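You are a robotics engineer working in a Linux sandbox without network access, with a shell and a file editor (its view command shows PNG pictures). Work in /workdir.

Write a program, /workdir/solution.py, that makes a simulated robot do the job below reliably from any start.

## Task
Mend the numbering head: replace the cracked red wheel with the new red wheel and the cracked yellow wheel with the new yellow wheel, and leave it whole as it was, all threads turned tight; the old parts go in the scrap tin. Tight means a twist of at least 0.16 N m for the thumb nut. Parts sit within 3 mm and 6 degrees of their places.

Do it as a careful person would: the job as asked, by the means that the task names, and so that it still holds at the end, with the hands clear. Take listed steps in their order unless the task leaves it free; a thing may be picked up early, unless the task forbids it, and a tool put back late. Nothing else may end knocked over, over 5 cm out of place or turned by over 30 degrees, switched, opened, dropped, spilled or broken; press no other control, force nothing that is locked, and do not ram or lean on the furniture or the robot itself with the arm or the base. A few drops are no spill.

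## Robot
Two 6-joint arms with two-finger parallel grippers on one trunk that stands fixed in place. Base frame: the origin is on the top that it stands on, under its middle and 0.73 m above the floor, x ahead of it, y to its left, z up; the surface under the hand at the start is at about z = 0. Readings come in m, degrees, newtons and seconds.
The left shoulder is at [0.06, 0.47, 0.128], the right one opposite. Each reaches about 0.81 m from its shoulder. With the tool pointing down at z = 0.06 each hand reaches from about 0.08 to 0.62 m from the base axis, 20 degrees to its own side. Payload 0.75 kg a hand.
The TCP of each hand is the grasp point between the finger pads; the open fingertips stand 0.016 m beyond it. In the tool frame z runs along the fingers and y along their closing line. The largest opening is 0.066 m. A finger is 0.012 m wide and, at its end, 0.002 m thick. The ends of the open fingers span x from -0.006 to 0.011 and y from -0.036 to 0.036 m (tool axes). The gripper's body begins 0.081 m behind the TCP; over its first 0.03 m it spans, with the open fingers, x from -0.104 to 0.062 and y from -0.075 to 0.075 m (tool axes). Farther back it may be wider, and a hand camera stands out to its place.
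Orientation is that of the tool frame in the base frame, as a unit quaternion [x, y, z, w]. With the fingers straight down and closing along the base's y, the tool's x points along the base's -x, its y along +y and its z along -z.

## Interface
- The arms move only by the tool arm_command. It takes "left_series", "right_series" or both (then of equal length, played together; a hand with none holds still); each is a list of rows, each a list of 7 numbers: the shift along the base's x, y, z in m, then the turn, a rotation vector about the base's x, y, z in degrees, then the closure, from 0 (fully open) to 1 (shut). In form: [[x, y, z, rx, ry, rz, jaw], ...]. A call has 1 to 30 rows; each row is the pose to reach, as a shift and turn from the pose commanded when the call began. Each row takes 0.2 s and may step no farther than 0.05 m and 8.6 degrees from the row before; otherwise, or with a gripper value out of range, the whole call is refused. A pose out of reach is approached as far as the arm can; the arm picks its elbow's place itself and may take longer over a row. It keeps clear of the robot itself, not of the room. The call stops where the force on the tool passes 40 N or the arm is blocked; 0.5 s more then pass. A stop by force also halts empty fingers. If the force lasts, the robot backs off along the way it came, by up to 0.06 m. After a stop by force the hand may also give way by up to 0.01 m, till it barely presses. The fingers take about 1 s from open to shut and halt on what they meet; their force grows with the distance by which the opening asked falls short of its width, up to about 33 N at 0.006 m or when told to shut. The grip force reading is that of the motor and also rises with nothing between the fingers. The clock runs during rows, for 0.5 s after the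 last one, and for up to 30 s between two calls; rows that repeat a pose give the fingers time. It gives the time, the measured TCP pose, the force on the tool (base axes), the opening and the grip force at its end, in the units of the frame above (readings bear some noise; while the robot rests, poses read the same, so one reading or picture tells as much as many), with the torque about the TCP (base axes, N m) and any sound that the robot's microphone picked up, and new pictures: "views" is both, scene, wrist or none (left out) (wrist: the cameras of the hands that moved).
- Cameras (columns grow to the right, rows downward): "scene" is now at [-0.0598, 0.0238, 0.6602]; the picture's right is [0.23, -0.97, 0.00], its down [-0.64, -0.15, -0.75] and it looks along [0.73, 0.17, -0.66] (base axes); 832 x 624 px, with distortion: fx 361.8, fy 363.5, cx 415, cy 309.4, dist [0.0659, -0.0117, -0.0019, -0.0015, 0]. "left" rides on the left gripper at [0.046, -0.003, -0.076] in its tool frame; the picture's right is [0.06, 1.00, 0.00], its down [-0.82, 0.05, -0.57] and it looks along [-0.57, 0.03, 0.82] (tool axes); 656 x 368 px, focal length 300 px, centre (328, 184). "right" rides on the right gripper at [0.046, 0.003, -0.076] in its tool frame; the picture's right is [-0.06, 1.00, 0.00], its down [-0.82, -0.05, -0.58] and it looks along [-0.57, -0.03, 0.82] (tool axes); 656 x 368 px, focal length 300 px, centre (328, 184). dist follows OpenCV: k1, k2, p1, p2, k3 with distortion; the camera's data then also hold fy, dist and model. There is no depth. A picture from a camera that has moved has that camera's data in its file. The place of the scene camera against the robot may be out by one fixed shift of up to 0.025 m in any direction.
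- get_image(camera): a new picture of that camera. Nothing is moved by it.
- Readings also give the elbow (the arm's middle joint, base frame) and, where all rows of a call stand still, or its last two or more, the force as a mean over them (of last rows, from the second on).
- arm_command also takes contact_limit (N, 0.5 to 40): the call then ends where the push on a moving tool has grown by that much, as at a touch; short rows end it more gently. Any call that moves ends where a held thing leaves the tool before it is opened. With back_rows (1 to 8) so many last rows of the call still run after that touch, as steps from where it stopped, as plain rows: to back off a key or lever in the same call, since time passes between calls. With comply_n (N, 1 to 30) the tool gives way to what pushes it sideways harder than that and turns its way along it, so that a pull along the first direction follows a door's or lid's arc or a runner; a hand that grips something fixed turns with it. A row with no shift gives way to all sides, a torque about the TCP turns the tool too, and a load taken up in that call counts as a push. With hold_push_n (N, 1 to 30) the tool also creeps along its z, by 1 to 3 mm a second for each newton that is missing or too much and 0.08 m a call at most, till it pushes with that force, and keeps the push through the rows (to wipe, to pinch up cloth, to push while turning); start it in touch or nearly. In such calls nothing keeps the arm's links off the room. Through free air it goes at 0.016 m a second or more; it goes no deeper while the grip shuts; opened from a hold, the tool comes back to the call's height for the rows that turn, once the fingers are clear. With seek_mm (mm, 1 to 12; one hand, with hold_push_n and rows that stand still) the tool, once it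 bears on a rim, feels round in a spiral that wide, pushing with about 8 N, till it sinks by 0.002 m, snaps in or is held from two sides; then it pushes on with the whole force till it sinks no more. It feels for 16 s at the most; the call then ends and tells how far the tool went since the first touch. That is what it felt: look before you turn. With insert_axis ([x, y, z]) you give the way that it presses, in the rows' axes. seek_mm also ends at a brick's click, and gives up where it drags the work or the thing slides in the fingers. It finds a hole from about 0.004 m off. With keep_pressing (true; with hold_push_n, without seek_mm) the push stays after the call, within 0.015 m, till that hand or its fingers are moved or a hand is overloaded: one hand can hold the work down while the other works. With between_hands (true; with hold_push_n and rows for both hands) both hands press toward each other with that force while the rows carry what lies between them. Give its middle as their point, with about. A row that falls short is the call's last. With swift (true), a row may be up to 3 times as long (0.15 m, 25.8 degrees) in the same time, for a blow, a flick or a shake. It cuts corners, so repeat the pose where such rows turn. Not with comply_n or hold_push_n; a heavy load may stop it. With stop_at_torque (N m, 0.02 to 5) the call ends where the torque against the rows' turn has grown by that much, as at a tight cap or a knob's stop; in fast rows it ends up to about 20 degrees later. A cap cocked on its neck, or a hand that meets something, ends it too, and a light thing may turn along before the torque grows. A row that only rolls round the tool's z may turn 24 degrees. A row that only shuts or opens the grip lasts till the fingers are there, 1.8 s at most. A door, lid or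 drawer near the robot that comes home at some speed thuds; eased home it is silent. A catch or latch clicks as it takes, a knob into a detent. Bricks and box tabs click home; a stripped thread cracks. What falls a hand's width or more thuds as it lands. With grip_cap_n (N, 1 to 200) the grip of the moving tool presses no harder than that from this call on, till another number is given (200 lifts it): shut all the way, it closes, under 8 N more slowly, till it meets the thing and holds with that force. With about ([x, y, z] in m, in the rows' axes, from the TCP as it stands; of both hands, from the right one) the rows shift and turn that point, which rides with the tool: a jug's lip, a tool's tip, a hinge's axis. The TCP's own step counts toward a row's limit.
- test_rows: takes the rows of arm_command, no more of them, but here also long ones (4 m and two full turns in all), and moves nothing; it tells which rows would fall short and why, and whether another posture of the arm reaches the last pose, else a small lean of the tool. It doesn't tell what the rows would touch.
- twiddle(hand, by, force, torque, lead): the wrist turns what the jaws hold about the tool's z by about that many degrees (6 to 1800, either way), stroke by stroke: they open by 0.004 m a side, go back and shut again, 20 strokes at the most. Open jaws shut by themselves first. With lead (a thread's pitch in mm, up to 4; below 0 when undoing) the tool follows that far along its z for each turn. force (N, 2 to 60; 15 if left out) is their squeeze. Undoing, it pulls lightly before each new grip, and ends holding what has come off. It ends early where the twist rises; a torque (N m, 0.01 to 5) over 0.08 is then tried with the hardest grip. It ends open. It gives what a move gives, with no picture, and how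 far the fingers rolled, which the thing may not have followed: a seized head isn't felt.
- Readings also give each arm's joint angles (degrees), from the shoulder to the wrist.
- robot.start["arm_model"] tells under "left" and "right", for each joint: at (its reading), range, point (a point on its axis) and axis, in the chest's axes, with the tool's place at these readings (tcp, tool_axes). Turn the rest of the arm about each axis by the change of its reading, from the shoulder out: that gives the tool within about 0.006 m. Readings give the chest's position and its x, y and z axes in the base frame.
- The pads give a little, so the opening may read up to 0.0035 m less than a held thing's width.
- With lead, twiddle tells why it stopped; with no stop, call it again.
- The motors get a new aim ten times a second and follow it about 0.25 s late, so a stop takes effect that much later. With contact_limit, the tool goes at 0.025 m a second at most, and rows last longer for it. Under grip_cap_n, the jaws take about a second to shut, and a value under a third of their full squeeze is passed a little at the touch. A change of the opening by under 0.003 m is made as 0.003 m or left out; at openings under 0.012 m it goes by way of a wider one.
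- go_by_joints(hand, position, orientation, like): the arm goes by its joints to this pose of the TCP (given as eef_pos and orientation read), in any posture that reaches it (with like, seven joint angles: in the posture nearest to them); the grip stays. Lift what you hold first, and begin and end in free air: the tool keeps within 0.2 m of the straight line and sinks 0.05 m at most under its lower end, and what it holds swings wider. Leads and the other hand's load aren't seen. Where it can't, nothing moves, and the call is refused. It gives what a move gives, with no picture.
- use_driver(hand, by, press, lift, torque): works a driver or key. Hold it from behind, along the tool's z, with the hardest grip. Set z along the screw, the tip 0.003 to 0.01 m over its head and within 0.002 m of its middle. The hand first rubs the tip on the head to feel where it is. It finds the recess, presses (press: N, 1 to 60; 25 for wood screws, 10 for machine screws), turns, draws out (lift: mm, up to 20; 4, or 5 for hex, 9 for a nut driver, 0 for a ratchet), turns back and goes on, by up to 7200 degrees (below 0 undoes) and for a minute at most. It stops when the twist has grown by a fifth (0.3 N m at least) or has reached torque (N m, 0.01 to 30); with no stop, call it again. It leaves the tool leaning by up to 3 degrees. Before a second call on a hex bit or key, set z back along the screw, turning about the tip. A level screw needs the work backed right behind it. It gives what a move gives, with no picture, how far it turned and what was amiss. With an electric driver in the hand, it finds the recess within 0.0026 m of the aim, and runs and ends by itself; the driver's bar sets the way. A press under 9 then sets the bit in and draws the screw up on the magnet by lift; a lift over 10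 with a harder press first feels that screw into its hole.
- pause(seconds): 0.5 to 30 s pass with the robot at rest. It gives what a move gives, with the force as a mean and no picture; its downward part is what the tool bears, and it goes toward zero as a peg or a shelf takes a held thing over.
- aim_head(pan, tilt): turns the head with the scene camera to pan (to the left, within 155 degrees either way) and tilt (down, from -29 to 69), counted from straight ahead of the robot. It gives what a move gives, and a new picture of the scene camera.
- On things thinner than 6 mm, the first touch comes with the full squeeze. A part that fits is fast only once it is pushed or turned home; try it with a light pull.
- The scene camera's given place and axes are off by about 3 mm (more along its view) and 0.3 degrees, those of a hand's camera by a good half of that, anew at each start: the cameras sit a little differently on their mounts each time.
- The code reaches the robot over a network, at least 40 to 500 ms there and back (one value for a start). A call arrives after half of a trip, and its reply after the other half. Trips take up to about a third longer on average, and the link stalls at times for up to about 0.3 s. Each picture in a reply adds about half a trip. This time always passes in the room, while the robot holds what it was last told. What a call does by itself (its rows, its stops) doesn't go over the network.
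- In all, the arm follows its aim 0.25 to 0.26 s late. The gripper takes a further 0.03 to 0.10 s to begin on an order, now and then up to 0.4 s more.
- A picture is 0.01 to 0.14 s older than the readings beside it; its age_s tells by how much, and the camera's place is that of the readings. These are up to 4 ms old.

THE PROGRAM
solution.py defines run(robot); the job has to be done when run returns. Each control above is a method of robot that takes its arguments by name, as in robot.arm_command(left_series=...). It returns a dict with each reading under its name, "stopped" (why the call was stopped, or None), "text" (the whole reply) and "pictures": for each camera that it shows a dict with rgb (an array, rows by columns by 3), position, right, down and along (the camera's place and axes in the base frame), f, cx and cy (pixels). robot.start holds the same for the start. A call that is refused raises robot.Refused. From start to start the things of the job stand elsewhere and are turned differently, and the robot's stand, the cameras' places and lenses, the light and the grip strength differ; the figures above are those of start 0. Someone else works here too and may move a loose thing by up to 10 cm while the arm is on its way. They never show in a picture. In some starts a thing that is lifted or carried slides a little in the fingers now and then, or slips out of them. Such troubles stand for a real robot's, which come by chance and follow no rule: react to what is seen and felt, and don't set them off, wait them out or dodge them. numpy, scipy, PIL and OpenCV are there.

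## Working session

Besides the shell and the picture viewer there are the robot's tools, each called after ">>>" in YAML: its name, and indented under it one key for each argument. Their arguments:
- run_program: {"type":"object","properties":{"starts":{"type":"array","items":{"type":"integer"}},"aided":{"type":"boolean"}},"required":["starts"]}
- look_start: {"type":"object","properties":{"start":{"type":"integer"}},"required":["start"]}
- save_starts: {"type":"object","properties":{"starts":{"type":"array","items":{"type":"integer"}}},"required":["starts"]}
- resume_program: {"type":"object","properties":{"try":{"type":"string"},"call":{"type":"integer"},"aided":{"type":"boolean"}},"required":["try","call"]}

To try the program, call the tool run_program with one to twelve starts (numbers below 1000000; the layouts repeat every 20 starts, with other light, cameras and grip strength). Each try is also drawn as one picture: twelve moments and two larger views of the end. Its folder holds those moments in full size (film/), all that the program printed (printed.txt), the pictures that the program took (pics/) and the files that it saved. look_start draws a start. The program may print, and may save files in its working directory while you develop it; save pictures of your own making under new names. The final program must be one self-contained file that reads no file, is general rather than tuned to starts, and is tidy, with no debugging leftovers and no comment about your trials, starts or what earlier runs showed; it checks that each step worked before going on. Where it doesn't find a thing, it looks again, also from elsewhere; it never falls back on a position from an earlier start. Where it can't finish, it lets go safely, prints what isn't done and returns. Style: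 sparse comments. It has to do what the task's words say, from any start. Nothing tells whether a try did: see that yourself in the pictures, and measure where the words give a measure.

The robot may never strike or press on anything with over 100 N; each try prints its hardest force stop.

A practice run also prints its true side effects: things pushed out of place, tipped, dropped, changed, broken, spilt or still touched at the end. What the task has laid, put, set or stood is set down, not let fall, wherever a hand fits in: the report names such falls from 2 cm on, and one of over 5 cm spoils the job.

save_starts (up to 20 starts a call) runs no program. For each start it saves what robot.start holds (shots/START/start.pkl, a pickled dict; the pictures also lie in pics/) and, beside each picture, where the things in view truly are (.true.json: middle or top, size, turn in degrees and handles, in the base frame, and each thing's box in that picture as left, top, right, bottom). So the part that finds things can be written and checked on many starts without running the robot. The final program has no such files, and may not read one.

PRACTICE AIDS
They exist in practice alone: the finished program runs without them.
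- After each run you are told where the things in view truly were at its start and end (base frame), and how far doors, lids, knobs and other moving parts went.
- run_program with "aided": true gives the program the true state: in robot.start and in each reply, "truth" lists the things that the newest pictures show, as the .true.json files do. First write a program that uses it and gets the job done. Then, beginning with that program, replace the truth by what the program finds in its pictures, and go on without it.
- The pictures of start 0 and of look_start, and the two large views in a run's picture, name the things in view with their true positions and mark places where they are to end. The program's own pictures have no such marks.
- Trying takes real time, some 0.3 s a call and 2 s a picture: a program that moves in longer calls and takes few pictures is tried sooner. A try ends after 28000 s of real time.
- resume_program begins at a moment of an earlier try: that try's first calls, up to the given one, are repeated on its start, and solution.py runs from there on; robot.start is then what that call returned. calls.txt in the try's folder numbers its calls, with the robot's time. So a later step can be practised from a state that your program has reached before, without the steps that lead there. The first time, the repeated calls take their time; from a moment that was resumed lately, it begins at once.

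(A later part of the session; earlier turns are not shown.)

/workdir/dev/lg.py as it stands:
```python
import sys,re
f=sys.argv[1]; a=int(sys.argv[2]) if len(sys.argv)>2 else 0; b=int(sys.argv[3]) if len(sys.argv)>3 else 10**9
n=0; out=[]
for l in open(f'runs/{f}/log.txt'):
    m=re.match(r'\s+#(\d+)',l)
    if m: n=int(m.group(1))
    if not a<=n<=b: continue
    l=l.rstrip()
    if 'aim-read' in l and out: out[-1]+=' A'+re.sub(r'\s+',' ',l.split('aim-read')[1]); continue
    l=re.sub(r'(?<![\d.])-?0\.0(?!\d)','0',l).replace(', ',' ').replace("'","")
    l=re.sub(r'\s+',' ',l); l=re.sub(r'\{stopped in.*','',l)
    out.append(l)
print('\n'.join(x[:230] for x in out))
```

```bash
cd /workdir && python dev/lg.py 014_start1 156 187
```

```text
 #156 226 L (9r [-0.1 -0.1 35.0 0 0 0]) > p [342.9 154.5 132.3] z [-1.5 1.5] y77.1 F [-0.8 0 -1.4] T-0.01 w39.7/22 {contact_limit: 7} A [ 3.22 -2.45 13.6 ] [ 0.34 -0.54 0.25]
 #157 228 L (5r [0.1 -0.4 19.0 0 0 0]) > p [343.9 153.3 151.8] z [-1.5 1.5] y77.1 F [0.8 0.3 -1.8] T-0.03 w39.7/23 {contact_limit: 7} A [ 2.27 -1.65 13.05] [ 0.34 -0.54 0.25]
== put aside cracked red wheel
 #158 229 L (1r [0 0 27.5 0 0 0]) > p [345.4 152.0 178.1] z [-1.4 1.4] y77.1 F [0.9 0.5 -1.1] T0.00 w39.7/22 A [ 0.77 -0.35 14.28] [ 0.43 -0.47 0.25]
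 #159 231 L (6r [0 0 0 -2.0 3.8 -122.0]) > p [346.1 154.4 189.0] z [-4.1 3.0] y-43.8 F [-1.6 2.3 -0.8] T0.04 w39.7/22 A [ 0.07 -2.75 3.38] [-1.24 -3.13 -0.94]
 #160 232 L (3r [66.7 -63.3 -17.7 -2.7 -3.5 -1.2]) > p [410.6 88.1 168.4] z [-0.8 0.5] y-46.2 F [-3.0 2.6 -1.2] T-0.01 w39.7/23 A [2.24 0.21 6.31] [-1.36 -3.37 0.29]
 held [-0.9 0.1 -21.0 0.2 0.1 -160.9] loose q0.71 [-1.0 -0.2 -20.8 0.3 2.1 -161.1]
 see 161 held cracked red wheel q0.67 [410.0 88.9 147.4 0.4 -0.1 153.0]
 bare 161 0.07 0.852
 #162 234 L (4r [0 0 0 3.3 -1.1 -73.8]) > p [416.3 90.6 168.0] z [1.2 2.5] y-118.9 F [1.1 -0.5 -0.1] T0.02 w39.7/22 A [-3.46 -2.29 6.71] [-3.41 -1.4 -0.85]
 #163 236 L (6r [-209.2 16.5 3.3 -2.2 1.8 -1.1]) > p [204.2 106.6 170.3] z [-0.3 0.8] y-121.0 F [1.2 -1.8 0.2] T-0.03 w39.7/22 A [-0.6 -1.81 7.74] [-3.85 -1.06 0.33]
 held [-1.1 0.2 -20.3 0.1 0.1 -161.2] loose q0.74 [-1.0 -0.1 -20.5 -0.6 1.5 -161.6]
 see 164 held cracked red wheel q0.73 [205.0 107.6 150.0 -0.1 -0.3 77.8]
 bare 164 0.086 0.912
 #165 238 L (4r [60.8 -118.3 1.0 -0.1 -0.1 16.0]) > p [264.6 -9.2 173.3] z [0 0.6] y-105.5 F [-1.7 3.3 -1.1] T-0.02 w39.7/23 A [-0.21 -4.34 5.77] [-3.44 -1.67 0.85]
 held [-1.1 0.2 -20.6 0.2 0.1 -161.1] loose q0.74 [-1.3 -0.1 -20.4 0.5 1.7 -160.9]
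 see 166 held cracked red wheel q0.71 [265.2 -8.2 152.7 -0.4 -0.2 93.4]
 bare 166 0.133 0.959
 #167 239 L (3r [0 0 0 -1.8 3.0 60.4]) > p [264.2 -13.9 166.1] z [-1.5 -0.5] y-45.2 F [2.2 -4.8 -0.5] T0.03 w39.7/22 A [ 0.19 0.36 12.97] [-2.34 -3.11 1.08]
 #168 241 L (3r [87.2 77.2 5.2 1.1 -1.0 0.2]) > p [353.5 62.8 170.2] z [-0.7 0.3] y-43.7 F [3.3 -2.6 0.6] T0.00 w39.7/22 A [-1.86 0.85 14.1 ] [-2.08 -3.48 -0.31]
 held [-1.0 0.2 -20.8 0.2 0.1 -160.9] loose q0.71 [-1.1 0 -20.6 0.4 1.0 -160.9]
 see 169 held cracked red wheel q0.70 [352.9 63.6 149.4 0.4 0.1 155.4]
 bare 169 0.128 0.831
 #170 242 L (3r [-65.7 -63.2 1.1 0.1 -0.2 -1.3]) > p [285.4 2.9 179.4] z [-0.3 -0.1] y-45.8 F [-2.3 4.8 -0.3] T0.01 w39.7/22 A [ 0.55 -2.41 6.03] [-1.62 -3.19 0.49]
 #171 244 L (5r [2.0 -2.8 -106.6 0.6 0.1 0.7]) > p [288.1 -1.5 79.9] z [0.1 -0.4] y-45.1 F [-0.6 0.1 0.5] T-0.03 w39.7/23 A [-0.11 -0.78 -1.1 ] [-0.75 -2.71 0.49]
 #172 245 L (2r [-0.2 1.0 -38.7 0.8 0.4 0.1]) > p [287.7 -1.2 41.6] z [-0.3 0.2] y-45.0 F [0 -0.9 1.2] T-0.05 w39.7/22 A [ 0.04 -0.11 -1.51] [-0.6 -2.63 0.48]
 #173 246 L (8r [0 0 -30.0 0 0 0]) > p [287.4 -0.7 38.6] z [-0.3 0.1] y-45.0 F [-0.9 0.8 3.5] T0.02 w39.7/22 {contact_limit: 5} stopped in row 3 (left hand): the force on the tool changed by as much as was asked; the commanded pos
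 #174 248 L (8r [0 0 -30.0 0 0 0]) > p [287.0 -0.7 38.7] z [-0.4 0.3] y-45.0 F [-1.2 1.2 -0.6] T-0.02 w39.7/22 {contact_limit: 5} stopped in row 4 (left hand): the force on the tool changed by as much as was asked; the commanded p
 #175 249 L (8r [0 0 -30.0 0 0 0]) > p [286.9 -0.4 38.8] z [-0.4 0.3] y-45.0 F [-1.6 2.4 0.1] T-0.02 w39.7/22 {contact_limit: 5} stopped in row 3 (left hand): the force on the tool changed by as much as was asked; the commanded po
TROUBLE something is in the way of the cracked red wheel
 #176 250 L (2r [0 0 0 0 0 0]) > p [286.9 -0.4 38.8] z [-0.4 0.3] y-45.0 F [-1.3 2.3 -0.4] T0.00 w39.7/22 A [0. 0. 0.] [-0.64 -2.73 0.48]
== put aside cracked red wheel
 #177 252 L (5r [0 0 140.5 0 0 0]) > p [290.0 -4.2 182.2] z [-0.3 0] y-45.0 F [-1.8 3.8 -1.1] T-0.02 w39.7/22 A [-3.1 3.8 -2.87] [-0.34 -2.61 0.48]
 #178 254 L (9r [140.5 322.7 -10.9 0.9 -0.1 60.0]) > p [431.1 318.2 169.8] z [-0.9 1.3] y14.3 F [2.6 -0.5 0] T-0.06 w39.7/22 A [-3.67 4.07 -1.34] [ 1.33 -2.04 1.19]
 held [-0.8 0.2 -21.2 0.3 0.1 -160.9] loose q0.78 [-1.7 0.1 -20.2 2.4 0.6 -160.3]
 see 179 held cracked red wheel q0.73 [430.2 318.6 148.6 0.4 -1.1 -146.6]
 bare 179 0 0.893
 #180 256 L (3r [-23.9 87.2 1.5 -1.2 -0.2 0.8]) > p [405.0 405.7 173.7] z [-0.3 0] y15.6 F [2.4 0.4 0.6] T0.03 w39.7/23 A [-1.43 3.77 -3.71] [ 1.5 -1.65 0.62]
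 #181 258 L (5r [1.9 -0.3 -100.7 0 0.3 -0.5]) > p [407.0 405.1 81.1] z [0.1 -0.7] y14.9 F [0.2 0.2 1.4] T0.03 w39.7/22 A [ -1.53 4.12 -11.86] [ 2.11 -0.94 0.78]
 #182 259 L (2r [0.2 0.3 -39.4 0.5 0.7 0]) > p [406.7 406.9 40.9] z [-0.2 0] y14.9 F [0.7 -0.4 0.5] T0.01 w39.7/23 A [ -1.02 2.58 -11.04] [ 2.01 -0.61 0.81]
 #183 261 L (8r [0 0 -30.0 0 0 0]) > p [407.0 406.9 26.2] z [-0.1 0.1] y15.1 F [0.5 0.3 -0.3] T-0.01 w39.7/23 {contact_limit: 5} stopped in row 6 (left hand): the force on the tool changed by as much as was asked; the commanded po
 down -1.45 [406.3 406.9 5.0 -0.3 0 -145.8]
 #184 262 L (1r [0 0 0 0 0 0]) > p [406.4 406.4 26.1] z [-0.3 -0.2] y15.1 F [-0.6 -0.1 0.1] T0.02 w55.7/0 A [0.6 0.5 0.1] [ 2.14 -0.71 0.68]
 #185 263 L (2r [0 0 48.0 0 0 0]) > p [407.0 406.3 68.2] z [-1.3 0.1] y14.9 F [0.7 0 -0.2] T0.04 w55.7/0 A [0. 0.6 6. ] [ 1.92 -1.66 0.78]
TRUTH [(cracked red wheel [0.429 0.317 0.157] -148.0 1)]
 #186 264 L (4r [0 0 111.1 0 0 0]) > p [407.0 407.0 180.1] z [-1.0 0] y14.9 F [1.1 -0.7 -1.0] T-0.01 w65.6/0 A [ 0. -0.1 5.23] [ 2. -1.42 0.78]
 #187 266 L (7r [-64.5 -254.4 -8.8 -0.7 -0.4 -43.3]) > p [345.3 157.3 178.9] z [-0.2 -0.5] y-27.5 F [-2.0 2.0 -1.2] T0.07 w65.6/0 A [-2.8 -4.76 -2.34] [ 0.97 -1.96 0.06]
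 see 188 head q0.69 [343.6 152.0 6.5 -2.3 1.7 -85.0]
 head [336.7 157.2 6.6 0 0 -85.0] skew [-0.34 2.15 -0.01]
 see 188 cracked red wheel q0.71 [336.9 157.0 40.7 0 0 -82.7]
 see 189 head q0.76 [336.0 157.6 7.6 1.8 -1.3 -85.0]
 head [341.2 153.8 7.4 0 0 -85.0] skew [ 0.09 0.02 -0.01]
===== scrap the cracked red wheel
```

View /workdir/runs/014_start1/film.png

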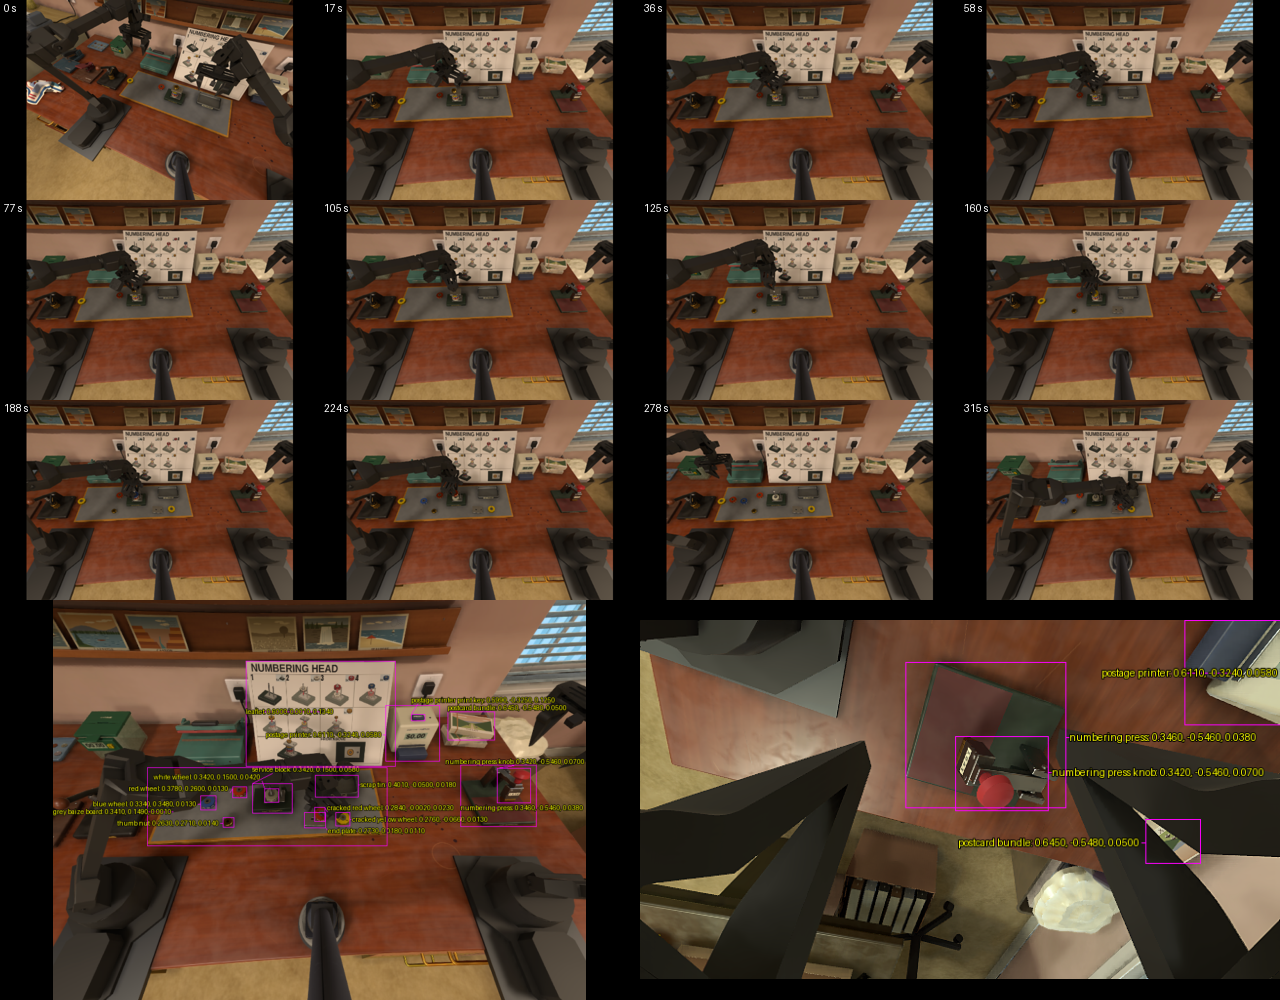

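```bash
cd /workdir && python dev/lg.py 014_start0 140 158; echo; python dev/lg.py 014_start0 226 253
```

```text
 #141 207 L (1r [-0.7 -0.5 -20.8 0.4 0.5 0.3]) > p [348.0 22.7 95.1] z [1.3 -1.7] y68.6 F [-0.1 0 0.8] T-0.03 w58.2/0 A [ -1.9 -3.74 191.33] [ 2.56 -0.14 -0.03]
 #142 208 L (1r [0.2 -0.1 -7.1 0.7 0.3 0]) > p [347.1 24.0 85.1] z [0.8 -0.7] y68.7 F [-2.1 2.8 -0.5] T-0.06 w58.2/0 A [ -0.78 -5.18 194.23] [ 2.22 -0.38 -0.17]
 #143 209 L (1r [1.0 -1.3 2.4 -0.2 -0.1 -0.1]) > p [346.9 24.4 84.2] z [0.5 -0.3] y68.6 F [-2.4 4.1 -0.6] T-0.02 w58.2/0 A [ 0.41 -6.83 197.53] [ 1.67 -0.79 -0.18]
 #144 210 L (1r [1.2 -1.6 5.3 -0.5 -0.4 0]) > p [349.0 22.0 87.3] z [0.9 -0.9] y68.7 F [0.9 0.8 0.3] T-0.04 w58.2/0 A [ -0.54 -6.03 199.69] [ 1.73 -0.77 -0.27]
 #145 212 L (2r [0 0 0 0 0 0]) > p [348.0 21.6 87.2] z [1.0 -0.7] y68.7 F [-0.2 1.0 0.1] T0.00 w39.3/22 {grip_cap_n: 25} A [ 0.46 -5.63 199.79] [ 1.51 -0.64 -0.27]
 taken [0.9 0 -20.6 0.3 0 -162.0]
 #146 215 L (9r [0 0 35.0 0 0 0]) > p [348.1 21.8 117.2] z [0.6 -0.1] y68.7 F [-1.4 1.4 -1.6] T0.00 w39.3/23 {contact_limit: 7} A [ 0.36 -5.83 204.79] [ 0.94 -1.03 -0.29]
 #147 217 L (9r [-0.1 -0.1 35.0 0 0 0]) > p [348.4 21.3 157.7] z [0.9 -0.7] y68.8 F [-2.0 4.3 -1.3] T0.05 w39.3/23 {contact_limit: 7} A [ 0.01 -5.43 199.29] [ 1.48 -0.8 -0.44]
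== put aside blue wheel
 #148 218 L (1r [0 0 25.4 0 0 0]) > p [349.0 19.7 186.1] z [1.1 -0.8] y68.8 F [-3.2 4.4 -1.8] T0.03 w39.3/22 A [ -0.59 -3.83 196.31] [ 1.61 -0.58 -0.43]
 #149 220 L (7r [96.9 252.4 -11.0 -0.5 0.5 21.2]) > p [444.8 269.3 169.9] z [0.8 -0.8] y89.9 F [2.2 -1.7 0.5] T0.02 w39.3/22 A [ 0.52 -0.98 201.53] [ 1.58 -0.1 -0.37]
 held [0.9 0 -21.4 0.2 0 -161.8] loose q0.74 [0.8 0.1 -21.2 0.4 -0.7 -161.3]
 see 150 held blue wheel q0.74 [444.6 270.1 148.5 0.5 0.7 -71.9]
 bare 150 0 0.967
 #151 222 L (3r [-88.9 2.8 5.2 0.5 -0.5 0.1]) > p [357.4 273.1 181.4] z [1.2 -0.7] y89.8 F [2.7 -0.9 0.6] T-0.03 w39.3/22 A [ -0.98 -1.93 195.25] [ 1.96 -0.16 -0.19]
 #152 225 L (5r [-1.3 -0.8 -104.3 0.2 0 0.1]) > p [353.6 272.5 84.4] z [2.1 -1.1] y90.0 F [0.6 -1.1 0.8] T-0.01 w0/4 stopped in row 5 (left hand): the held thing left the tool; the commanded pose is now the measured one A [0. 0. 0
TROUBLE the blue wheel slipped from the fingers
 #153 226 L (2r [0 0 0 0 0 0]) > p [353.3 272.9 83.9] z [2.1 -1.0] y90.0 F [-0.2 -0.2 -0.4] T-0.01 w0/4 A [ 0.3 -0.4 0.5] [-0.16 0. -0. ]
 #154 227 L (1r [0 0 0 0 0 0]) > p [353.2 273.5 83.9] z [2.1 -0.8] y89.9 F [-0.2 0.4 -0.5] T0.00 w51.3/0 A [ 0.4 -1. 0.5] [-0.32 0. 0.08]
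 #155 229 L (4r [0 0 99.2 0 0 0]) > p [353.4 273.2 175.7] z [1.2 -0.2] y90.0 F [0 0.6 -2.3] T0.03 w51.3/0 A [ 0.2 -0.7 7.92] [-0.89 -0.89 -0.01]
 #156 231 L (6r [0 0 0 4.7 -2.5 -127.1]) > p [352.1 272.0 183.0] z [0.1 -1.0] y-36.8 F [-2.7 1.0 -0.7] T0.02 w66.0/0 A [1.5 0.5 0.62] [-0.11 -1.97 -0.35]
 #157 233 L (7r [-3.8 -249.5 -7.9 0.5 -1.1 -0.4]) > p [352.7 24.5 171.3] z [1.1 0] y-37.7 F [-2.2 3.1 -2.3] T-0.05 w66.0/0 A [-2.94 -1.47 4.44] [-0.62 -2.11 0.12]
 see 158 head q0.64 [348.1 21.7 7.8 -1.3 1.2 -93.4]
 head [344.3 25.2 7.9 0 0 -93.4] skew [-0.71 3.06 0. ]
 see 158 blue wheel q0.81 [344.9 24.0 55.3 -0.1 0.1 -92.7]
 see 159 head q0.75 [343.3 25.4 11.4 1.8 -1.4 -93.7]
 head [348.3 21.5 11.2 0 0 -93.7] skew [0.04 0.9 0.01]
===== take off the cracked red wheel
== grasp cracked red wheel left 18

 #227 314 R (4r [0 0 106.9 0 0 0]) > p [385.7 -211.4 185.0] z [-0.3 -0.5] y88.5 F [0.4 -1.5 -1.0] T-0.02 w66.0/0 A [-0.2 0.2 6.99] [ 1.03 -0.68 -0.25]
 #228 316 R (5r [-114.0 116.6 -9.6 0.5 -0.2 24.7]) > p [272.4 -96.8 182.8] z [0.2 1.0] y112.7 F [-1.2 -1.9 -0.3] T0.00 w66.0/0 A [-0.85 2.16 -0.42] [0.27 0.03 0.27]
 places cracked yellow wheel [(0.89 [264.3 -69.4]) (0.03 [229.1 -132.6]) (0.02 [229.1 -86.4]) (0.02 [271.6 -88.9])]
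 see 229 cracked yellow wheel q0.84 [264.4 -69.0 10.8 0 -1.1 3.0]
 grip -90 room 0.036
== grasp cracked yellow wheel right -90
 #230 318 R (4r [0 0 0 -0.3 -1.9 88.3]) > p [271.0 -93.9 182.9] z [-1.6 0.9] y-159.1 F [-1.5 -1.2 0.2] T-0.02 w58.0/0 A [ 0.55 -0.74 -0.52] [ 0.35 -1.76 0.4 ]
 #231 319 R (1r [-6.6 24.8 -7.5 -0.9 -1.6 0.1]) > p [266.9 -71.3 175.0] z [-0.2 0.2] y-158.3 F [-1.6 -1.3 -0.4] T0.04 w58.0/0 A [-1.93 1.43 -0.13] [ 0.15 -1.91 -0.23]
 #232 320 R (4r [-2.1 1.8 -89.4 -0.2 -0.1 -0.6]) > p [267.9 -67.8 89.8] z [0.5 0.7] y-158.9 F [0 0.2 0.5] T0.03 w58.0/0 A [-5.04 -0.22 -4.38] [-0.51 -1.42 -0.22]
 see 233 cracked yellow wheel q0.83 [263.0 -72.5 10.9 0.5 0.1 -71.4]
 crack 0.051
 #234 322 R (2r [-4.1 -4.0 -38.9 -0.6 0.4 -2.1]) > p [263.0 -71.1 52.6] z [0 -0.2] y-161.0 F [0.1 0 1.6] T0.02 w58.0/0 A [-4.26 -0.91 -6.05] [-0.23 -1.44 -0.2 ]
 see 235 cracked yellow wheel q0.24 [262.1 -83.9 13.5 -0.8 -0.4 -69.5]
TROUBLE the cracked yellow wheel is not where it was
 #236 323 R (1r [0 0 0 0 0 0]) > p [262.8 -71.6 51.8] z [0 -0.2] y-161.1 F [0.4 -0.1 0.6] T0.01 w58.0/0 A [-4.06 -0.41 -5.25] [-0.23 -1.44 -0.08]
 #237 324 R (5r [0 0 131.6 0 0 0]) > p [261.9 -71.9 167.3] z [-0.8 -2.0] y-161.1 F [-0.1 0.3 -0.7] T0.05 w58.0/0 A [-3.16 -0.11 10.84] [ 1.54 -2.31 -0.06]
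 #238 325 R (1r [0 0 16.1 0 0 0]) > p [262.3 -71.3 183.8] z [-0.9 -2.0] y-161.1 F [0.1 0.3 -1.1] T0.05 w58.0/0 A [-3.56 -0.71 10.43] [ 1.55 -2.42 -0.06]
 #239 327 R (1r [24.4 6.8 -8.4 2.0 -0.9 -0.1]) > p [283.2 -65.5 186.5] z [0.6 1.1] y-161.4 F [-1.5 -1.9 -1.9] T-0.05 w66.0/0 A [-0.09 0.33 -0.68] [ 0.4 -1.8 -0.03]
 places cracked yellow wheel [(0.83 [237.3 -127.6]) (0.07 [229.9 -170.5]) (0.04 [232.4 -98.2]) (0.03 [233.6 -52.9])]
 see 240 cracked yellow wheel q0.82 [236.4 -129.0 8.1 0.3 0.1 26.7]
 #241 328 R (2r [-23.3 -54.8 -11.1 -1.2 0.6 1.5]) > p [262.2 -115.9 171.9] z [0.1 -0.1] y-160.0 F [1.5 2.5 0.6] T-0.03 w66.0/0 A [-2.44 -4.1 2.8 ] [ 0.54 -1.66 0.14]
 places cracked yellow wheel [(0.85 [235.2 -125.4]) (0.04 [229.3 -95.9]) (0.04 [225.8 -154.9]) (0.04 [224.6 -212.7])]
 see 242 cracked yellow wheel q0.83 [233.9 -125.8 9.4 0.7 0.3 32.6]
 grip -90 room 0.047
== grasp cracked yellow wheel right -90
 #243 330 R (1r [-28.3 -9.8 3.5 0.1 0.1 -5.4]) > p [235.8 -128.6 175.7] z [0.1 -0.2] y-164.9 F [2.2 1.9 1.3] T0.03 w58.0/0 A [-4.29 -1.23 2.49] [ 0.6 -1.56 -0.27]
 #244 332 R (4r [-1.6 2.4 -91.5 0.2 0.1 -0.4]) > p [234.6 -126.9 93.2] z [0.6 1.0] y-165.3 F [0.1 -0.5 0.9] T0.03 w58.0/0 A [-4.67 -0.48 -6.52] [-0.44 -1.01 -0.28]
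 see 245 cracked yellow wheel q0.83 [233.1 -125.2 10.0 1.2 1.5 -80.1]
 crack 0.052
 #246 333 R (2r [-1.2 1.6 -43.0 -0.8 0.5 -4.1]) > p [232.6 -125.4 50.4] z [0.2 0.2] y-169.4 F [-0.3 0.3 1.3] T0.00 w58.0/0 A [-3.83 -0.37 -6.7 ] [-0.61 -0.87 -0.19]
 see 247 cracked yellow wheel q0.82 [233.6 -124.1 11.2 0.1 0.2 -83.0]
 crack 0.052
 #248 334 R (1r [0.9 1.1 -17.3 -0.2 0.2 -3.0]) > p [233.2 -124.4 33.8] z [0 -0.1] y-172.0 F [0 0.4 0.1] T0.02 w58.0/0 A [-3.53 -0.28 -7.42] [-0.51 -0.86 -0.67]
 #249 335 R (1r [0.4 0.2 -1.6 0.1 0 -0.9]) > p [232.7 -124.1 31.1] z [-0.2 0] y-172.8 F [-0.2 0.1 0.7] T0.07 w58.0/0 A [-2.65 -0.34 -6.28] [-0.52 -1.08 -0.73]
 #250 337 R (2r [0 0 0 0 0 0]) > p [232.8 -124.4 30.3] z [-0.1 0.1] y-173.2 F [0.3 -0.4 1.1] T-0.01 w39.6/23 {grip_cap_n: 25} A [-2.75 -0.04 -5.48] [-0.65 -0.97 -0.27]
 taken [-0.9 0 -19.1 0.1 0 90.0]
== scrap cracked yellow wheel
 #251 339 R (6r [0 0 153.1 0 0 0]) > p [231.5 -124.1 170.4] z [-1.1 -1.6] y-173.1 F [-0.1 0.7 -0.5] T0.03 w39.6/24 A [-1.45 -0.34 7.51] [ 1.01 -1.91 -0.37]
 #252 341 R (5r [0 0 0 1.5 -0.9 -98.4]) > p [234.3 -124.5 174.9] z [1.1 -1.6] y88.6 F [-0.4 -0.5 -0.9] T0.04 w39.6/22 A [-4.25 0.06 3.01] [ 1.1 0.26 -0.56]
 #253 343 R (7r [240.2 -101.8 0.5 1.6 1.1 -0.2]) > p [347.6 -174.6 180.8] z [0.5 0] y88.1 F [-1.9 -1.9 -0.1] T-0.02 w0/2 stopped in row 4 (right hand): the held thing left the tool; the commanded pose is now the measured one {hear
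TROUBLE the cracked yellow wheel slipped from the fingers
Traceback (most recent call last):
 File "solution.py" line 1317 in attempt
 return step(*args)
 File "solution.py" line 1128 in scrap
 self.lay_in_tin(hand)
 ~~~~~~~~~~~~~~~^^^^^^
 File "solution.py" line 1141 in lay_in_tin
 view = self.glance(hand self.tin @ down(yaw) @ pose([0.035 0 0]))
 File "solution.py" line 757 in glance
 self.travel(hand min((goal @ pose([0 y 0]) for y in (-0.09 0.09)),
 ~~~~~~~~~~~^^^^^^^^^^^^^^^^^^^^^^^^^^^^^^^^^^^^^^^^^^^^^^^^^^^^^^^^^^^
 File "solution.py" line 753 in travel
 hand.go(goal)
 ~~~~~~~^^^^^^
 File "solution.py" line 437 in go
 return self.shift(*self.off(goal) step=step)
 ~~~~~~~~~~^^^^^^^^^^^^^^^^^^^^^^^^^^^^
 File "solution.py" line 399 in shift
 raise Trouble(fthe {self.part.name} slipped from the fingers)
<run_path>.Trouble: the cracked yellow wheel slipped from the fingers

During handling of the above exception another exception occurred:

Traceback (most recent call last):
 File "solution.py" line 1409 in run
 _run(Spy(robot))
 ~~~~^^^^^^^^^^^^
 File "solution.py" line 1350 in run
 Job(robot).run()
 ~~~~~~~~~~~~~~^^
 File "solution.py" line 1333 in run
 self.attempt(*steps[0][1:])
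 ~~~~~~~~~~~~^^^^^^^^^^^^^^^
 File "solution.py" line 1321 in attempt
 budget()
 ~~~~~~^^
 File "solution.py" line 1403 in budget
 if _N[bad] > BUDGET: raise RuntimeError(budget)
 ^^^^^^^^^^^^^^^^^^^^^^^^^^^^
RuntimeError: budget

REAL 618.24 CPU 13.507 07:33:51
```

```bash
cd /workdir && python dev/lg.py 014_start2 22 33; echo;  python dev/lg.py 014_start1 190 202; echo; python dev/lg.py 014_start3 226 239
```

```text
 #22 37 L (1r [-1.1 2.4 -8.0 0.8 0.8 0.4]) > p [322.1 68.9 138.5] z [-2.2 -1.4] y142.4 F [1.2 -0.8 1.0] T-0.01 w37.9/0 A [ 0.75 -0.16 4.13] [-0.59 -0.08 0.46]
 see 23 head q0.74 [323.8 69.7 10.4 -0.3 -0.2 -83.2]
 head [323.3 69.3 10.4 0 0 -83.2] skew [ 2.67 -0.04 -0.01]
 see 23 thumb nut q0.79 [323.6 69.0 98.5 0.1 0 -83.3]
 on shaft thumb nut 96.019 -0.183 0.454
 #24 39 L (1r [1.0 0.3 -16.7 0 0.1 0.6]) > p [322.8 68.4 123.1] z [-2.4 -1.5] y142.8 F [-0.2 -0.9 1.5] T-0.02 w37.9/0 A [1.04 0.65 2.88] [-0.52 -0.26 0.66]
 #25 40 L (1r [0.4 0.7 -2.0 0.1 -0.1 0.3]) > p [322.6 69.1 119.2] z [-2.4 -1.4] y143.4 F [1.2 -1.0 0.2] T-0.05 w37.9/0 A [1.63 0.68 4.76] [-0.59 -0.38 0.34]
 #26 41 L (1r [0.6 0.1 1.7 0 -0.1 -0.2]) > p [322.7 69.2 119.1] z [-2.4 -1.4] y143.4 F [-0.5 0 0.6] T0.05 w37.9/0 A [2.09 0.72 6.54] [-0.64 -0.5 0.1 ]
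 #27 42 L (1r [0.5 0.1 3.8 0 -0.1 -0.2]) > p [321.2 71.7 118.9] z [-2.8 -0.7] y143.4 F [-1.8 2.1 -0.7] T0.04 w37.9/0 A [ 4.07 -1.73 10.52] [-1.41 -0.97 -0.11]
 #28 43 L (1r [1.8 -2.1 4.0 -0.7 -0.4 -0.2]) > p [322.5 70.7 119.8] z [-2.6 -0.9] y143.4 F [-0.6 1.0 -1.5] T0.09 w37.9/0 A [ 4.52 -2.8 13.59] [-1.79 -1.25 -0.34]
 #29 44 L (2r [0 0 0 0 0 0]) > p [322.8 69.4 122.3] z [-2.6 -1.3] y142.7 F [-1.8 1.8 -0.3] T0.10 w24.8/19 {grip_cap_n: 20} A [ 4.22 -1.5 11.09] [-1.42 -1.24 0.38]
 taken [-0.6 0 -23.8 0.4 0 133.6]
 #30 47 L (14r [0 0 0 7.6 15.2 320.1]) > p [330.7 81.2 125.1] z [-2.5 0] y-95.8 F [-1.0 4.0 -0.2] T-0.01 w0/26 stopped in row 6 (left hand): the held thing left the tool; the commanded pose is now the measured one A [0. 0. 0.] [0.
TROUBLE the thumb nut slipped from the fingers
 #31 48 L (1r [0 0 0 0 0 0]) > p [332.0 79.6 125.1] z [-2.5 -0.5] y-95.8 F [0.8 0.6 0] T0.01 w37.0/0 A [-1.3 1.6 0. ] [ 0.57 0.05 -0.01]
 #32 50 L (2r [0 0 58.3 0 0 0]) > p [331.9 80.1 172.4] z [-3.1 0.4] y-96.1 F [0 0.8 -1.5] T-0.02 w37.0/0 A [-1.2 1.1 10.98] [-0.35 -0.63 0.25]
 #33 51 L (3r [0 0 0 2.6 0 59.3]) > p [331.2 79.9 180.0] z [-1.8 1.4] y-37.6 F [-1.6 2.3 -1.4] T0.02 w66.0/0 A [-0.5 1.3 3.38] [-1.26 0.66 1.12]

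 #190 271 L (7r [36.4 245.4 -6.5 0.5 0 37.3]) > p [382.8 399.4 169.9] z [-0.1 -0.2] y8.9 F [2.0 -0.3 0.4] T0.06 w65.6/0 A [-3.9 -1.45 0.19] [ 2.12 -1.03 0.87]
 places cracked red wheel [(0.88 [402.8 408.1]) (0.15 [366.5 496.1]) (0.15 [462.7 453.9]) (0.14 [467.3 392.9])]
 see 191 cracked red wheel q0.79 [404.2 408.2 3.8 -1.2 0.1 -0.8]
 grip 162 room 0.032
== grasp cracked red wheel left 162
 #192 272 L (2r [21.3 8.9 2.5 0.2 -0.1 8.3]) > p [399.6 406.0 172.9] z [0 0.2] y16.7 F [-2.1 0.2 0.1] T-0.05 w58.6/0 A [ 0.6 0.8 -0.27] [ 1.92 -0.76 1.43]
 #193 274 L (4r [3.8 1.9 -94.1 -0.3 0 0.5]) > p [408.1 405.4 83.6] z [0.8 -0.2] y17.2 F [-0.5 0.5 0.5] T-0.03 w58.6/0 A [-4.08 3.31 -5.12] [2.09 0.11 1.36]
 see 194 cracked red wheel q0.79 [404.6 406.8 6.5 0 0.7 -145.4]
 crack 0.041
 #195 275 L (2r [-3.0 1.2 -37.2 0.1 0.7 -0.5]) > p [406.2 407.1 45.8] z [0.2 -0.1] y17.2 F [-0.6 0 0.6] T0.04 w58.6/0 A [-5.15 2.84 -4.49] [2.08 0.21 0.82]
 see 196 cracked red wheel q0.22 [416.3 412.7 8.9 -0.2 -0.9 -138.9]
TROUBLE the cracked red wheel is not where it was
 #197 276 L (1r [0 0 0 0 0 0]) > p [406.4 407.1 45.5] z [0.4 -0.1] y17.2 F [0.4 -0.2 0.8] T0.02 w58.6/0 A [-5.35 2.84 -4.19] [2.06 0.32 0.82]
 #198 278 L (5r [0 0 134.9 0 0 0]) > p [400.8 411.6 168.9] z [-1.3 0.3] y17.2 F [-0.1 -0.5 -0.8] T0.02 w58.6/0 A [ 0.25 -1.66 7.35] [ 1.75 -1.35 0.8 ]
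 #199 279 L (1r [-20.2 -12.0 3.5 -0.4 -1.3 -0.7]) > p [385.5 400.9 177.8] z [0.5 -0.3] y16.8 F [2.4 -1.2 0.2] T-0.01 w65.6/0 A [-4.61 -2.92 1.98] [ 1.9 -0.87 0.63]
 places cracked red wheel [(0.18 [344.0 416.3]) (0.17 [363.0 500.7]) (0.15 [461.7 457.9]) (0.15 [386.8 501.8])]
 see 200 cracked red wheel q0.86 [341.9 415.6 9.3 -0.1 0 29.8]
 #201 281 L (2r [-67.4 7.0 -5.4 0.2 0.5 1.1]) > p [321.5 406.1 177.5] z [0.6 0] y17.7 F [2.2 -1.0 0.7] T-0.04 w65.6/0 A [-8.01 -1.11 -3.08] [ 1.85 -0.26 0.76]
 places cracked red wheel [(0.85 [343.1 418.0]) (0.19 [291.8 495.5]) (0.15 [384.8 503.9]) (0.15 [364.6 502.7])]
 see 202 cracked red wheel q0.78 [343.9 418.5 2.8 -1.5 0.1 29.4]
 grip -126 room 0.024
== grasp cracked red wheel left -126

 #226 313 L (9r [46.7 -317.9 -108.9 0.2 1.0 -50.7]) > p [325.6 156.5 172.2] z [0 -0.3] y-73.9 F [-1.5 2.0 -0.9] T0.03 w66.0/0 A [-0.62 -2.17 -0.74] [ 1.75 0.7 -0.2 ]
 places red wheel [(0.88 [328.5 122.8]) (0.03 [452.9 19.0]) (0.02 [455.3 43.1]) (0.01 [455.3 70.9])]
 see 227 red wheel q0.77 [328.9 122.6 8.0 -0.7 1.7 16.0]
 grip 54 room 0.021
== grasp red wheel left 54
 #228 314 L (1r [3.2 -33.7 0.5 0.3 0 -0.1]) > p [329.3 121.3 171.6] z [0.2 -0.1] y-74.6 F [-1.7 3.4 -0.4] T-0.03 w58.0/0 A [-1.08 -0.71 0.38] [1.89 0.87 0.45]
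 #229 316 L (4r [-0.4 1.2 -88.9 0.1 0.2 0.6]) > p [330.1 120.6 88.9] z [0.7 -0.6] y-74.1 F [0.6 -0.3 1.0] T0.02 w58.0/0 A [-2.26 1.23 -5.85] [2.51 1.52 0.44]
 see 230 red wheel q0.81 [332.0 122.8 7.2 -1.3 1.5 -129.5]
 crack 0
 #231 317 L (2r [1.5 2.0 -41.5 0.6 0.6 -1.2]) > p [329.5 120.7 47.6] z [0 -0.2] y-75.0 F [0.4 -0.4 -0.3] T0.05 w58.0/0 A [-0.15 3.16 -6.06] [2.6 1.39 0.17]
 #232 318 L (1r [2.0 1.9 -2.3 0.1 0 -0.4]) > p [331.4 122.4 44.9] z [-0.1 -0.2] y-75.7 F [-0.4 0.5 0.6] T-0.02 w58.0/0 A [-0.03 3.41 -5.64] [2.77 1.23 0.43]
 see 233 red wheel q0.17 [324.3 120.7 6.8 -0.1 -0.4 -125.4]
TROUBLE the red wheel is not where it was
 #234 319 L (1r [0 0 0 0 0 0]) > p [331.7 122.9 43.7] z [-0.3 -0.2] y-75.8 F [-0.3 0.2 0.9] T0.04 w58.0/0 A [-0.33 2.91 -4.44] [2.8 1.06 0.49]
 #235 321 L (5r [0 0 137.0 0 0 0]) > p [331.2 123.6 167.0] z [-1.4 1.4] y-75.6 F [0.1 -0.4 -0.4] T-0.02 w58.0/0 A [0.17 2.21 9.28] [ 1.22 -0.03 0.33]
 #236 322 L (1r [-5.4 23.4 5.7 -1.4 -1.4 0]) > p [327.5 144.4 178.7] z [0.5 -0.3] y-75.6 F [1.3 -2.9 0.7] T0.02 w66.0/0 A [-1.54 4.85 3.31] [1.47 0.5 0.38]
 places red wheel [(0.86 [294.7 80.7]) (0.02 [451.0 2.6]) (0.01 [320.0 59.1]) (0.01 [452.2 23.0])]
 see 237 red wheel q0.75 [295.1 81.6 9.3 0.3 1.0 18.2]
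 #238 324 L (2r [-35.0 -37.9 -6.0 0.3 0.5 -8.2]) > p [292.0 112.6 176.7] z [0 -0.5] y-83.4 F [-1.8 2.0 -0.7] T0.03 w66.0/0 A [-1.09 -1.27 -0.66] [ 2.01 0.31 -0.11]
 places red wheel [(0.88 [295.1 80.4]) (0.08 [184.1 81.6]) (0.06 [179.2 60.9]) (0.05 [195.1 109.7])]
 see 239 red wheel q0.79 [295.5 80.6 8.2 -0.7 1.8 10.5]
 grip -126 room 0.032
== grasp red wheel left -126
```

```bash
cd /workdir && python dev/lg.py 014_start2 33 50; grep -n "#30 " runs/014_start2/log.txt | cut -c200-900; grep -n "#253 " runs/014_start0/log.txt | cut -c200-900;  python dev/lg.py 014_start0 54 80 | grep "#"
```

```text
 #33 51 L (3r [0 0 0 2.6 0 59.3]) > p [331.2 79.9 180.0] z [-1.8 1.4] y-37.6 F [-1.6 2.3 -1.4] T0.02 w66.0/0 A [-0.5 1.3 3.38] [-1.26 0.66 1.12]
 #34 52 L (1r [-7.9 -10.6 -4.6 -2.8 0.4 0.9]) > p [325.6 66.9 173.5] z [-1.7 -1.2] y-36.1 F [3.5 -1.6 1.0] T-0.03 w66.0/0 A [-2.84 3.66 5.26] [-1.54 1.16 0.54]
 see 35 head q0.75 [322.4 70.9 9.2 0.6 -0.7 -83.6]
 head [324.2 68.9 9.2 0 0 -83.6] skew [ 2.8 -0.99 0.01]
 see 35 thumb nut q0.81 [324.2 68.9 96.1 0.2 0 -83.8]
 on shaft thumb nut 94.719 -0.205 0.046
== grasp thumb nut left -133.072
 #36 56 L (8r [0 0 0 -9.0 -8.8 -180.3]) > p [320.4 67.9 179.3] z [-5.7 -1.6] y143.3 F [-2.6 2.6 -1.3] T0.01 w37.9/0 A [ 2.36 2.66 -0.54] [-1.17 -2.84 0.43]
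 #37 57 L (1r [3.8 1.0 -5.1 0.9 -2.8 -0.2]) > p [329.6 68.6 175.2] z [-2.6 -1.1] y143.1 F [1.5 -1.6 1.6] T0.00 w37.9/0 A [-3.07 2.91 -1.58] [-0.85 -2.6 0.33]
 see 38 head q0.75 [324.3 67.2 11.3 0.1 1.0 -83.2]
 head [324.5 69.6 11.3 0 0 -83.2] skew [ 3.23 -0.44 -0. ]
 see 38 thumb nut q0.77 [324.8 69.1 100.1 0.2 -0.1 -82.3]
 on shaft thumb nut 96.763 -0.158 0.627
 #39 59 L (2r [-4.4 0.9 -33.9 -0.3 0.2 0.4]) > p [325.3 70.5 136.1] z [-2.9 -0.5] y143.1 F [2.9 -3.5 1.0] T-0.01 w37.9/0 A [-3.14 1.9 3.66] [-1.72 -2.65 0.74]
 see 40 head q0.74 [325.0 69.2 11.1 -0.5 0.1 -83.0]
 head [324.0 69.4 11.1 0 0 -83.0] skew [ 2.98 -0.19 -0.01]
 see 40 thumb nut q0.80 [324.3 68.9 99.3 0 0 -82.7]
 on shaft thumb nut 96.085 0.366 0.58
 #41 61 L (1r [-1.1 -0.9 -13.6 -0.8 -0.3 1.0]) > p [324.2 69.3 120.5] z [-3.0 -1.3] y144.1 F [2.1 -2.4 0.9] T-0.03 w37.9/0 A [-3.11 2.15 5.67] [-1.69 -2.99 0.77]
 #42 62 L (2r [0 0 0 0 0 0]) > p [323.7 69.3 120.0] z [-3.0 -1.3] y144.1 F [1.9 -2.4 0.3] T-0.03 w24.4/19 {grip_cap_n: 20} A [-2.61 2.15 6.17] [-1.69 -2.99 0.77]
 taken [-0.4 0 -20.7 0.4 0 133.1]
 #43 66 L (14r [0 0 0 -0.3 16.9 318.8]) > p [322.8 70.3 122.6] z [-1.8 -0.2] y103.1 F [1.5 0 -7.9] T-0.03 w24.1/17 A [-1.71 1.15 3.57] [-2.82 -1.8 1.01]
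 #44 67 L (1r [0 0 0 0 0 0]) > p [322.5 70.2 122.5] z [-2.1 -0.5] y103.5 F [0.9 -0.4 -1.9] T-0.02 w37.9/0 A [-1.41 1.25 3.67] [-2.53 -2.18 0.61]
 #45 71 L (14r [0 0 0 0.3 -17.0 -319.8]) > p [318.4 70.0 126.4] z [-2.6 -1.8] y143.4 F [-2.6 2.7 -0.1] T0.00 w37.9/0 A [ 2.69 1.45 -0.23] [-1.24 -2.68 0.51]
 see 46 head q0.72 [325.4 71.7 10.5 -0.2 0 -79.7]
 head [325.0 71.7 10.5 0 0 -79.7] skew [ 2.85 -0.1 -0.01]
 see 46 thumb nut q0.80 [325.2 71.5 99.0 -0.2 0.1 -77.1]
 on shaft thumb nut 96.495 -0.468 0.335
 #47 73 L (1r [5.6 1.5 -4.6 0.3 -0.2 -0.2]) > p [323.0 70.5 124.3] z [-2.4 -1.7] y143.1 F [-1.3 1.6 0.3] T0.02 w37.9/0 A [ 3.67 2.41 -2.78] [-1.02 -2.59 0.56]
 #48 74 L (1r [1.7 1.0 -2.7 0.2 0 0]) > p [325.1 70.6 122.7] z [-2.3 -1.8] y143.0 F [-1.0 1.1 0.4] T0.04 w37.9/0 A [ 3.24 3.35 -3.83] [-0.77 -2.45 0.69]
 #49 76 L (2r [0 0 0 0 0 0]) > p [325.1 72.0 120.7] z [-2.4 -1.1] y142.9 F [-2.2 2.7 0] T0.03 w24.8/18 {grip_cap_n: 20} A [ 3.24 1.95 -1.83] [-1.42 -2.59 0.8 ]
 taken [-0.1 0 -21.7 0.2 0 136.7]
 #50 79 L (14r [0 0 0 -1.0 14.3 320.4]) > p [325.1 72.1 120.4] z [-1.6 0.1] y102.9 F [-2.4 4.4 1.0] T-0.07 w24.8/18 A [ 3.24 1.85 -1.53] [-2.68 -1.8 1.52]
the commanded pose is now the measured one 
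 tool; the commanded pose is now the measured one {'heard': 'thud'}
 #54 90 L (1r [0 0 0 0 0 0]) > p [349.1 20.4 132.5] z [0.9 -1.6] y102.8 F [-1.0 1.7 0.1] T0.01 w38.9/0 A [ 3.34 -0.07 12.08] [-1.35 -0.83 0.34]
 #55 93 L (14r [0 0 0 9.8 -16.5 -319.4]) > p [350.2 20.2 133.3] z [1.1 -1.8] y143.6 F [0.1 -0.9 0.3] T0.04 w38.9/0 A [ 2.24 0.13 11.28] [-1.13 -0.69 -0.55]
 #57 94 L (1r [-1.7 1.9 -3.1 0.7 0.1 -1.0]) > p [350.0 21.0 132.4] z [0.9 -1.5] y142.3 F [0.1 -2.1 0.5] T0.03 w38.9/0 A [0.7 1.19 9.07] [-0.76 -0.65 -0.18]
 #58 95 L (1r [-1.6 1.2 -2.2 0.4 0 0.2]) > p [348.9 23.4 127.2] z [0.7 -0.8] y142.3 F [0.6 -1.8 0.2] T0.00 w38.9/0 A [ 0.22 -0.03 12.02] [-1.03 -0.87 -0.01]
 #59 96 L (1r [-0.6 -0.9 2.7 -0.2 -0.2 0.2]) > p [348.4 24.9 127.4] z [0.5 -0.4] y142.3 F [-0.2 0.3 -0.4] T0.01 w38.9/0 A [ 0.09 -2.39 14.51] [-1.62 -1.27 0.17]
 #60 98 L (2r [0 0 0 0 0 0]) > p [347.4 22.7 127.4] z [0.8 -0.6] y142.1 F [0.4 -0.6 0.2] T-0.03 w25.5/19 {grip_cap_n: 20} A [ 1.09 -0.19 14.51] [-1.41 -0.98 0.38]
 #61 101 L (14r [0 0 0 -9.7 11.3 320.3]) > p [348.2 22.4 128.1] z [1.1 -0.8] y102.2 F [0.9 -0.9 3.5] T0.00 w24.8/19 A [ 0.29 0.11 13.81] [-1.27 -0.58 0.93]
 #62 103 L (29r [0 0 36.0 0 0 0]) > p [348.1 22.4 131.1] z [1.0 -0.8] y102.8 F [1.7 -1.6 0.4] T-0.05 w24.8/19 {contact_limit: 4} stopped in row 6 (left hand): the force on the tool changed by as much as was asked; the commanded po
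 #63 104 L (1r [0 0 0 0 0 0]) > p [348.1 22.7 129.7] z [1.0 -0.6] y102.9 F [1.0 -1.9 0.7] T-0.05 w38.9/0 A [ 0. -0.3 1.4] [-1.4 -0.77 0.19]
 #64 108 L (14r [0 0 0 9.7 -11.3 -319.8]) > p [347.0 24.2 126.2] z [0.7 -0.2] y143.5 F [-0.1 0.3 -0.4] T0.07 w38.9/0 A [ 1.1 -1.8 4.9] [-1.8 -1.1 -0.54]
 #66 109 L (1r [1.3 -1.6 4.3 -0.8 -0.1 -0.8]) > p [346.7 22.3 129.9] z [0.6 -0.8] y142.3 F [-1.4 1.8 -1.2] T0.07 w38.9/0 A [ 2.71 -1.48 5.48] [-2.03 -1.22 -0.08]
 #67 110 L (1r [1.6 0 0.8 -0.3 -0.1 0.3]) > p [349.5 20.0 131.0] z [1.0 -1.6] y142.3 F [0.7 -3.6 0.6] T-0.01 w38.9/0 A [1.47 0.86 5.14] [-1.57 -0.89 0.18]
 #68 111 L (1r [-0.8 2.0 -0.3 0.3 0.3 0.3]) > p [347.9 22.7 130.0] z [0.6 -0.8] y142.3 F [0.4 -0.5 -0.3] T0.00 w38.9/0 A [2.26 0.15 5.85] [-1.99 -1.11 0.45]
 #69 113 L (2r [0 0 0 0 0 0]) > p [348.8 22.0 130.0] z [0.7 -1.2] y142.4 F [0.8 -1.2 0.1] T-0.02 w25.1/19 {grip_cap_n: 20} A [1.36 0.85 5.85] [-1.59 -1. 0.31]
 #70 116 L (14r [0 0 0 -9.5 15.5 319.8]) > p [348.3 22.4 130.4] z [0.5 -1.2] y102.2 F [0.6 -2.2 -1.5] T-0.02 w25.1/19 A [1.86 0.45 5.45] [-1.63 -1.13 0.94]
 #71 118 L (29r [0 0 36.0 0 0 0]) > p [348.6 21.9 131.6] z [0.7 -1.3] y102.5 F [1.9 -1.5 0.1] T0.01 w25.1/19 {contact_limit: 4} stopped in row 6 (left hand): the force on the tool changed by as much as was asked; the commanded pos
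 #72 119 L (1r [0 0 0 0 0 0]) > p [348.9 21.9 129.1] z [0.6 -1.4] y102.5 F [1.8 -3.0 0.8] T0.00 w39.1/0 A [-0.3 0. 2.5] [-1.4 -1.03 0.62]
 #73 122 L (14r [0 0 0 9.5 -15.5 -319.2]) > p [349.3 22.6 126.8] z [0.8 -1.1] y144.0 F [1.8 -2.2 -0.1] T0.01 w39.1/0 A [-0.7 -0.7 4.8] [-1.65 -0.87 -0.58]
 #75 124 L (1r [-0.6 -0.3 3.8 0 -0.1 -0.7]) > p [347.9 24.8 128.5] z [0.3 -0.5] y142.9 F [-0.7 1.5 -1.3] T0.06 w39.1/0 A [ 0.1 -3.22 6.87] [-2.31 -1.42 -0.2 ]
 #76 125 L (1r [0.6 -2.2 2.2 -0.5 -0.5 0.2]) > p [349.9 21.6 129.2] z [1.0 -1.4] y142.9 F [1.7 -3.3 -0.6] T-0.03 w39.1/0 A [-1.3 -2.21 8.33] [-1.9 -1.27 0.02]
 #77 126 L (2r [0 0 0 0 0 0]) > p [349.0 22.2 129.3] z [0.8 -1.3] y142.9 F [0.5 -0.8 -0.2] T0.00 w25.3/20 {grip_cap_n: 20} A [-0.4 -2.81 8.23] [-1.97 -1.49 0.02]
 #78 130 L (14r [0 0 0 -12.5 18.5 319.1]) > p [348.3 21.9 130.8] z [0.8 -1.2] y102.1 F [-1.1 2.9 0.1] T-0.04 w25.3/19 A [ 0.3 -2.51 6.73] [-2.11 -1.43 0.77]
 #79 136 L (29r [0 0 36.0 0 0 0]) > p [348.8 21.6 174.4] z [1.4 -2.0] y102.4 F [-1.2 0.7 -1.3] T-0.03 w25.3/19 {contact_limit: 4} stopped in row 29 (left hand): the force on the tool changed by as much as was asked; the commanded 
 #80 138 L (6r [25.3 204.5 0.7 0.8 0.5 2.6]) > p [377.0 224.0 176.1] z [0.4 -1.3] y105.5 F [1.9 -1.8 -0.5] T-0.01 w25.3/20 A [-2.93 2.14 -1. ] [-1.07 -1.44 -0.09]
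```

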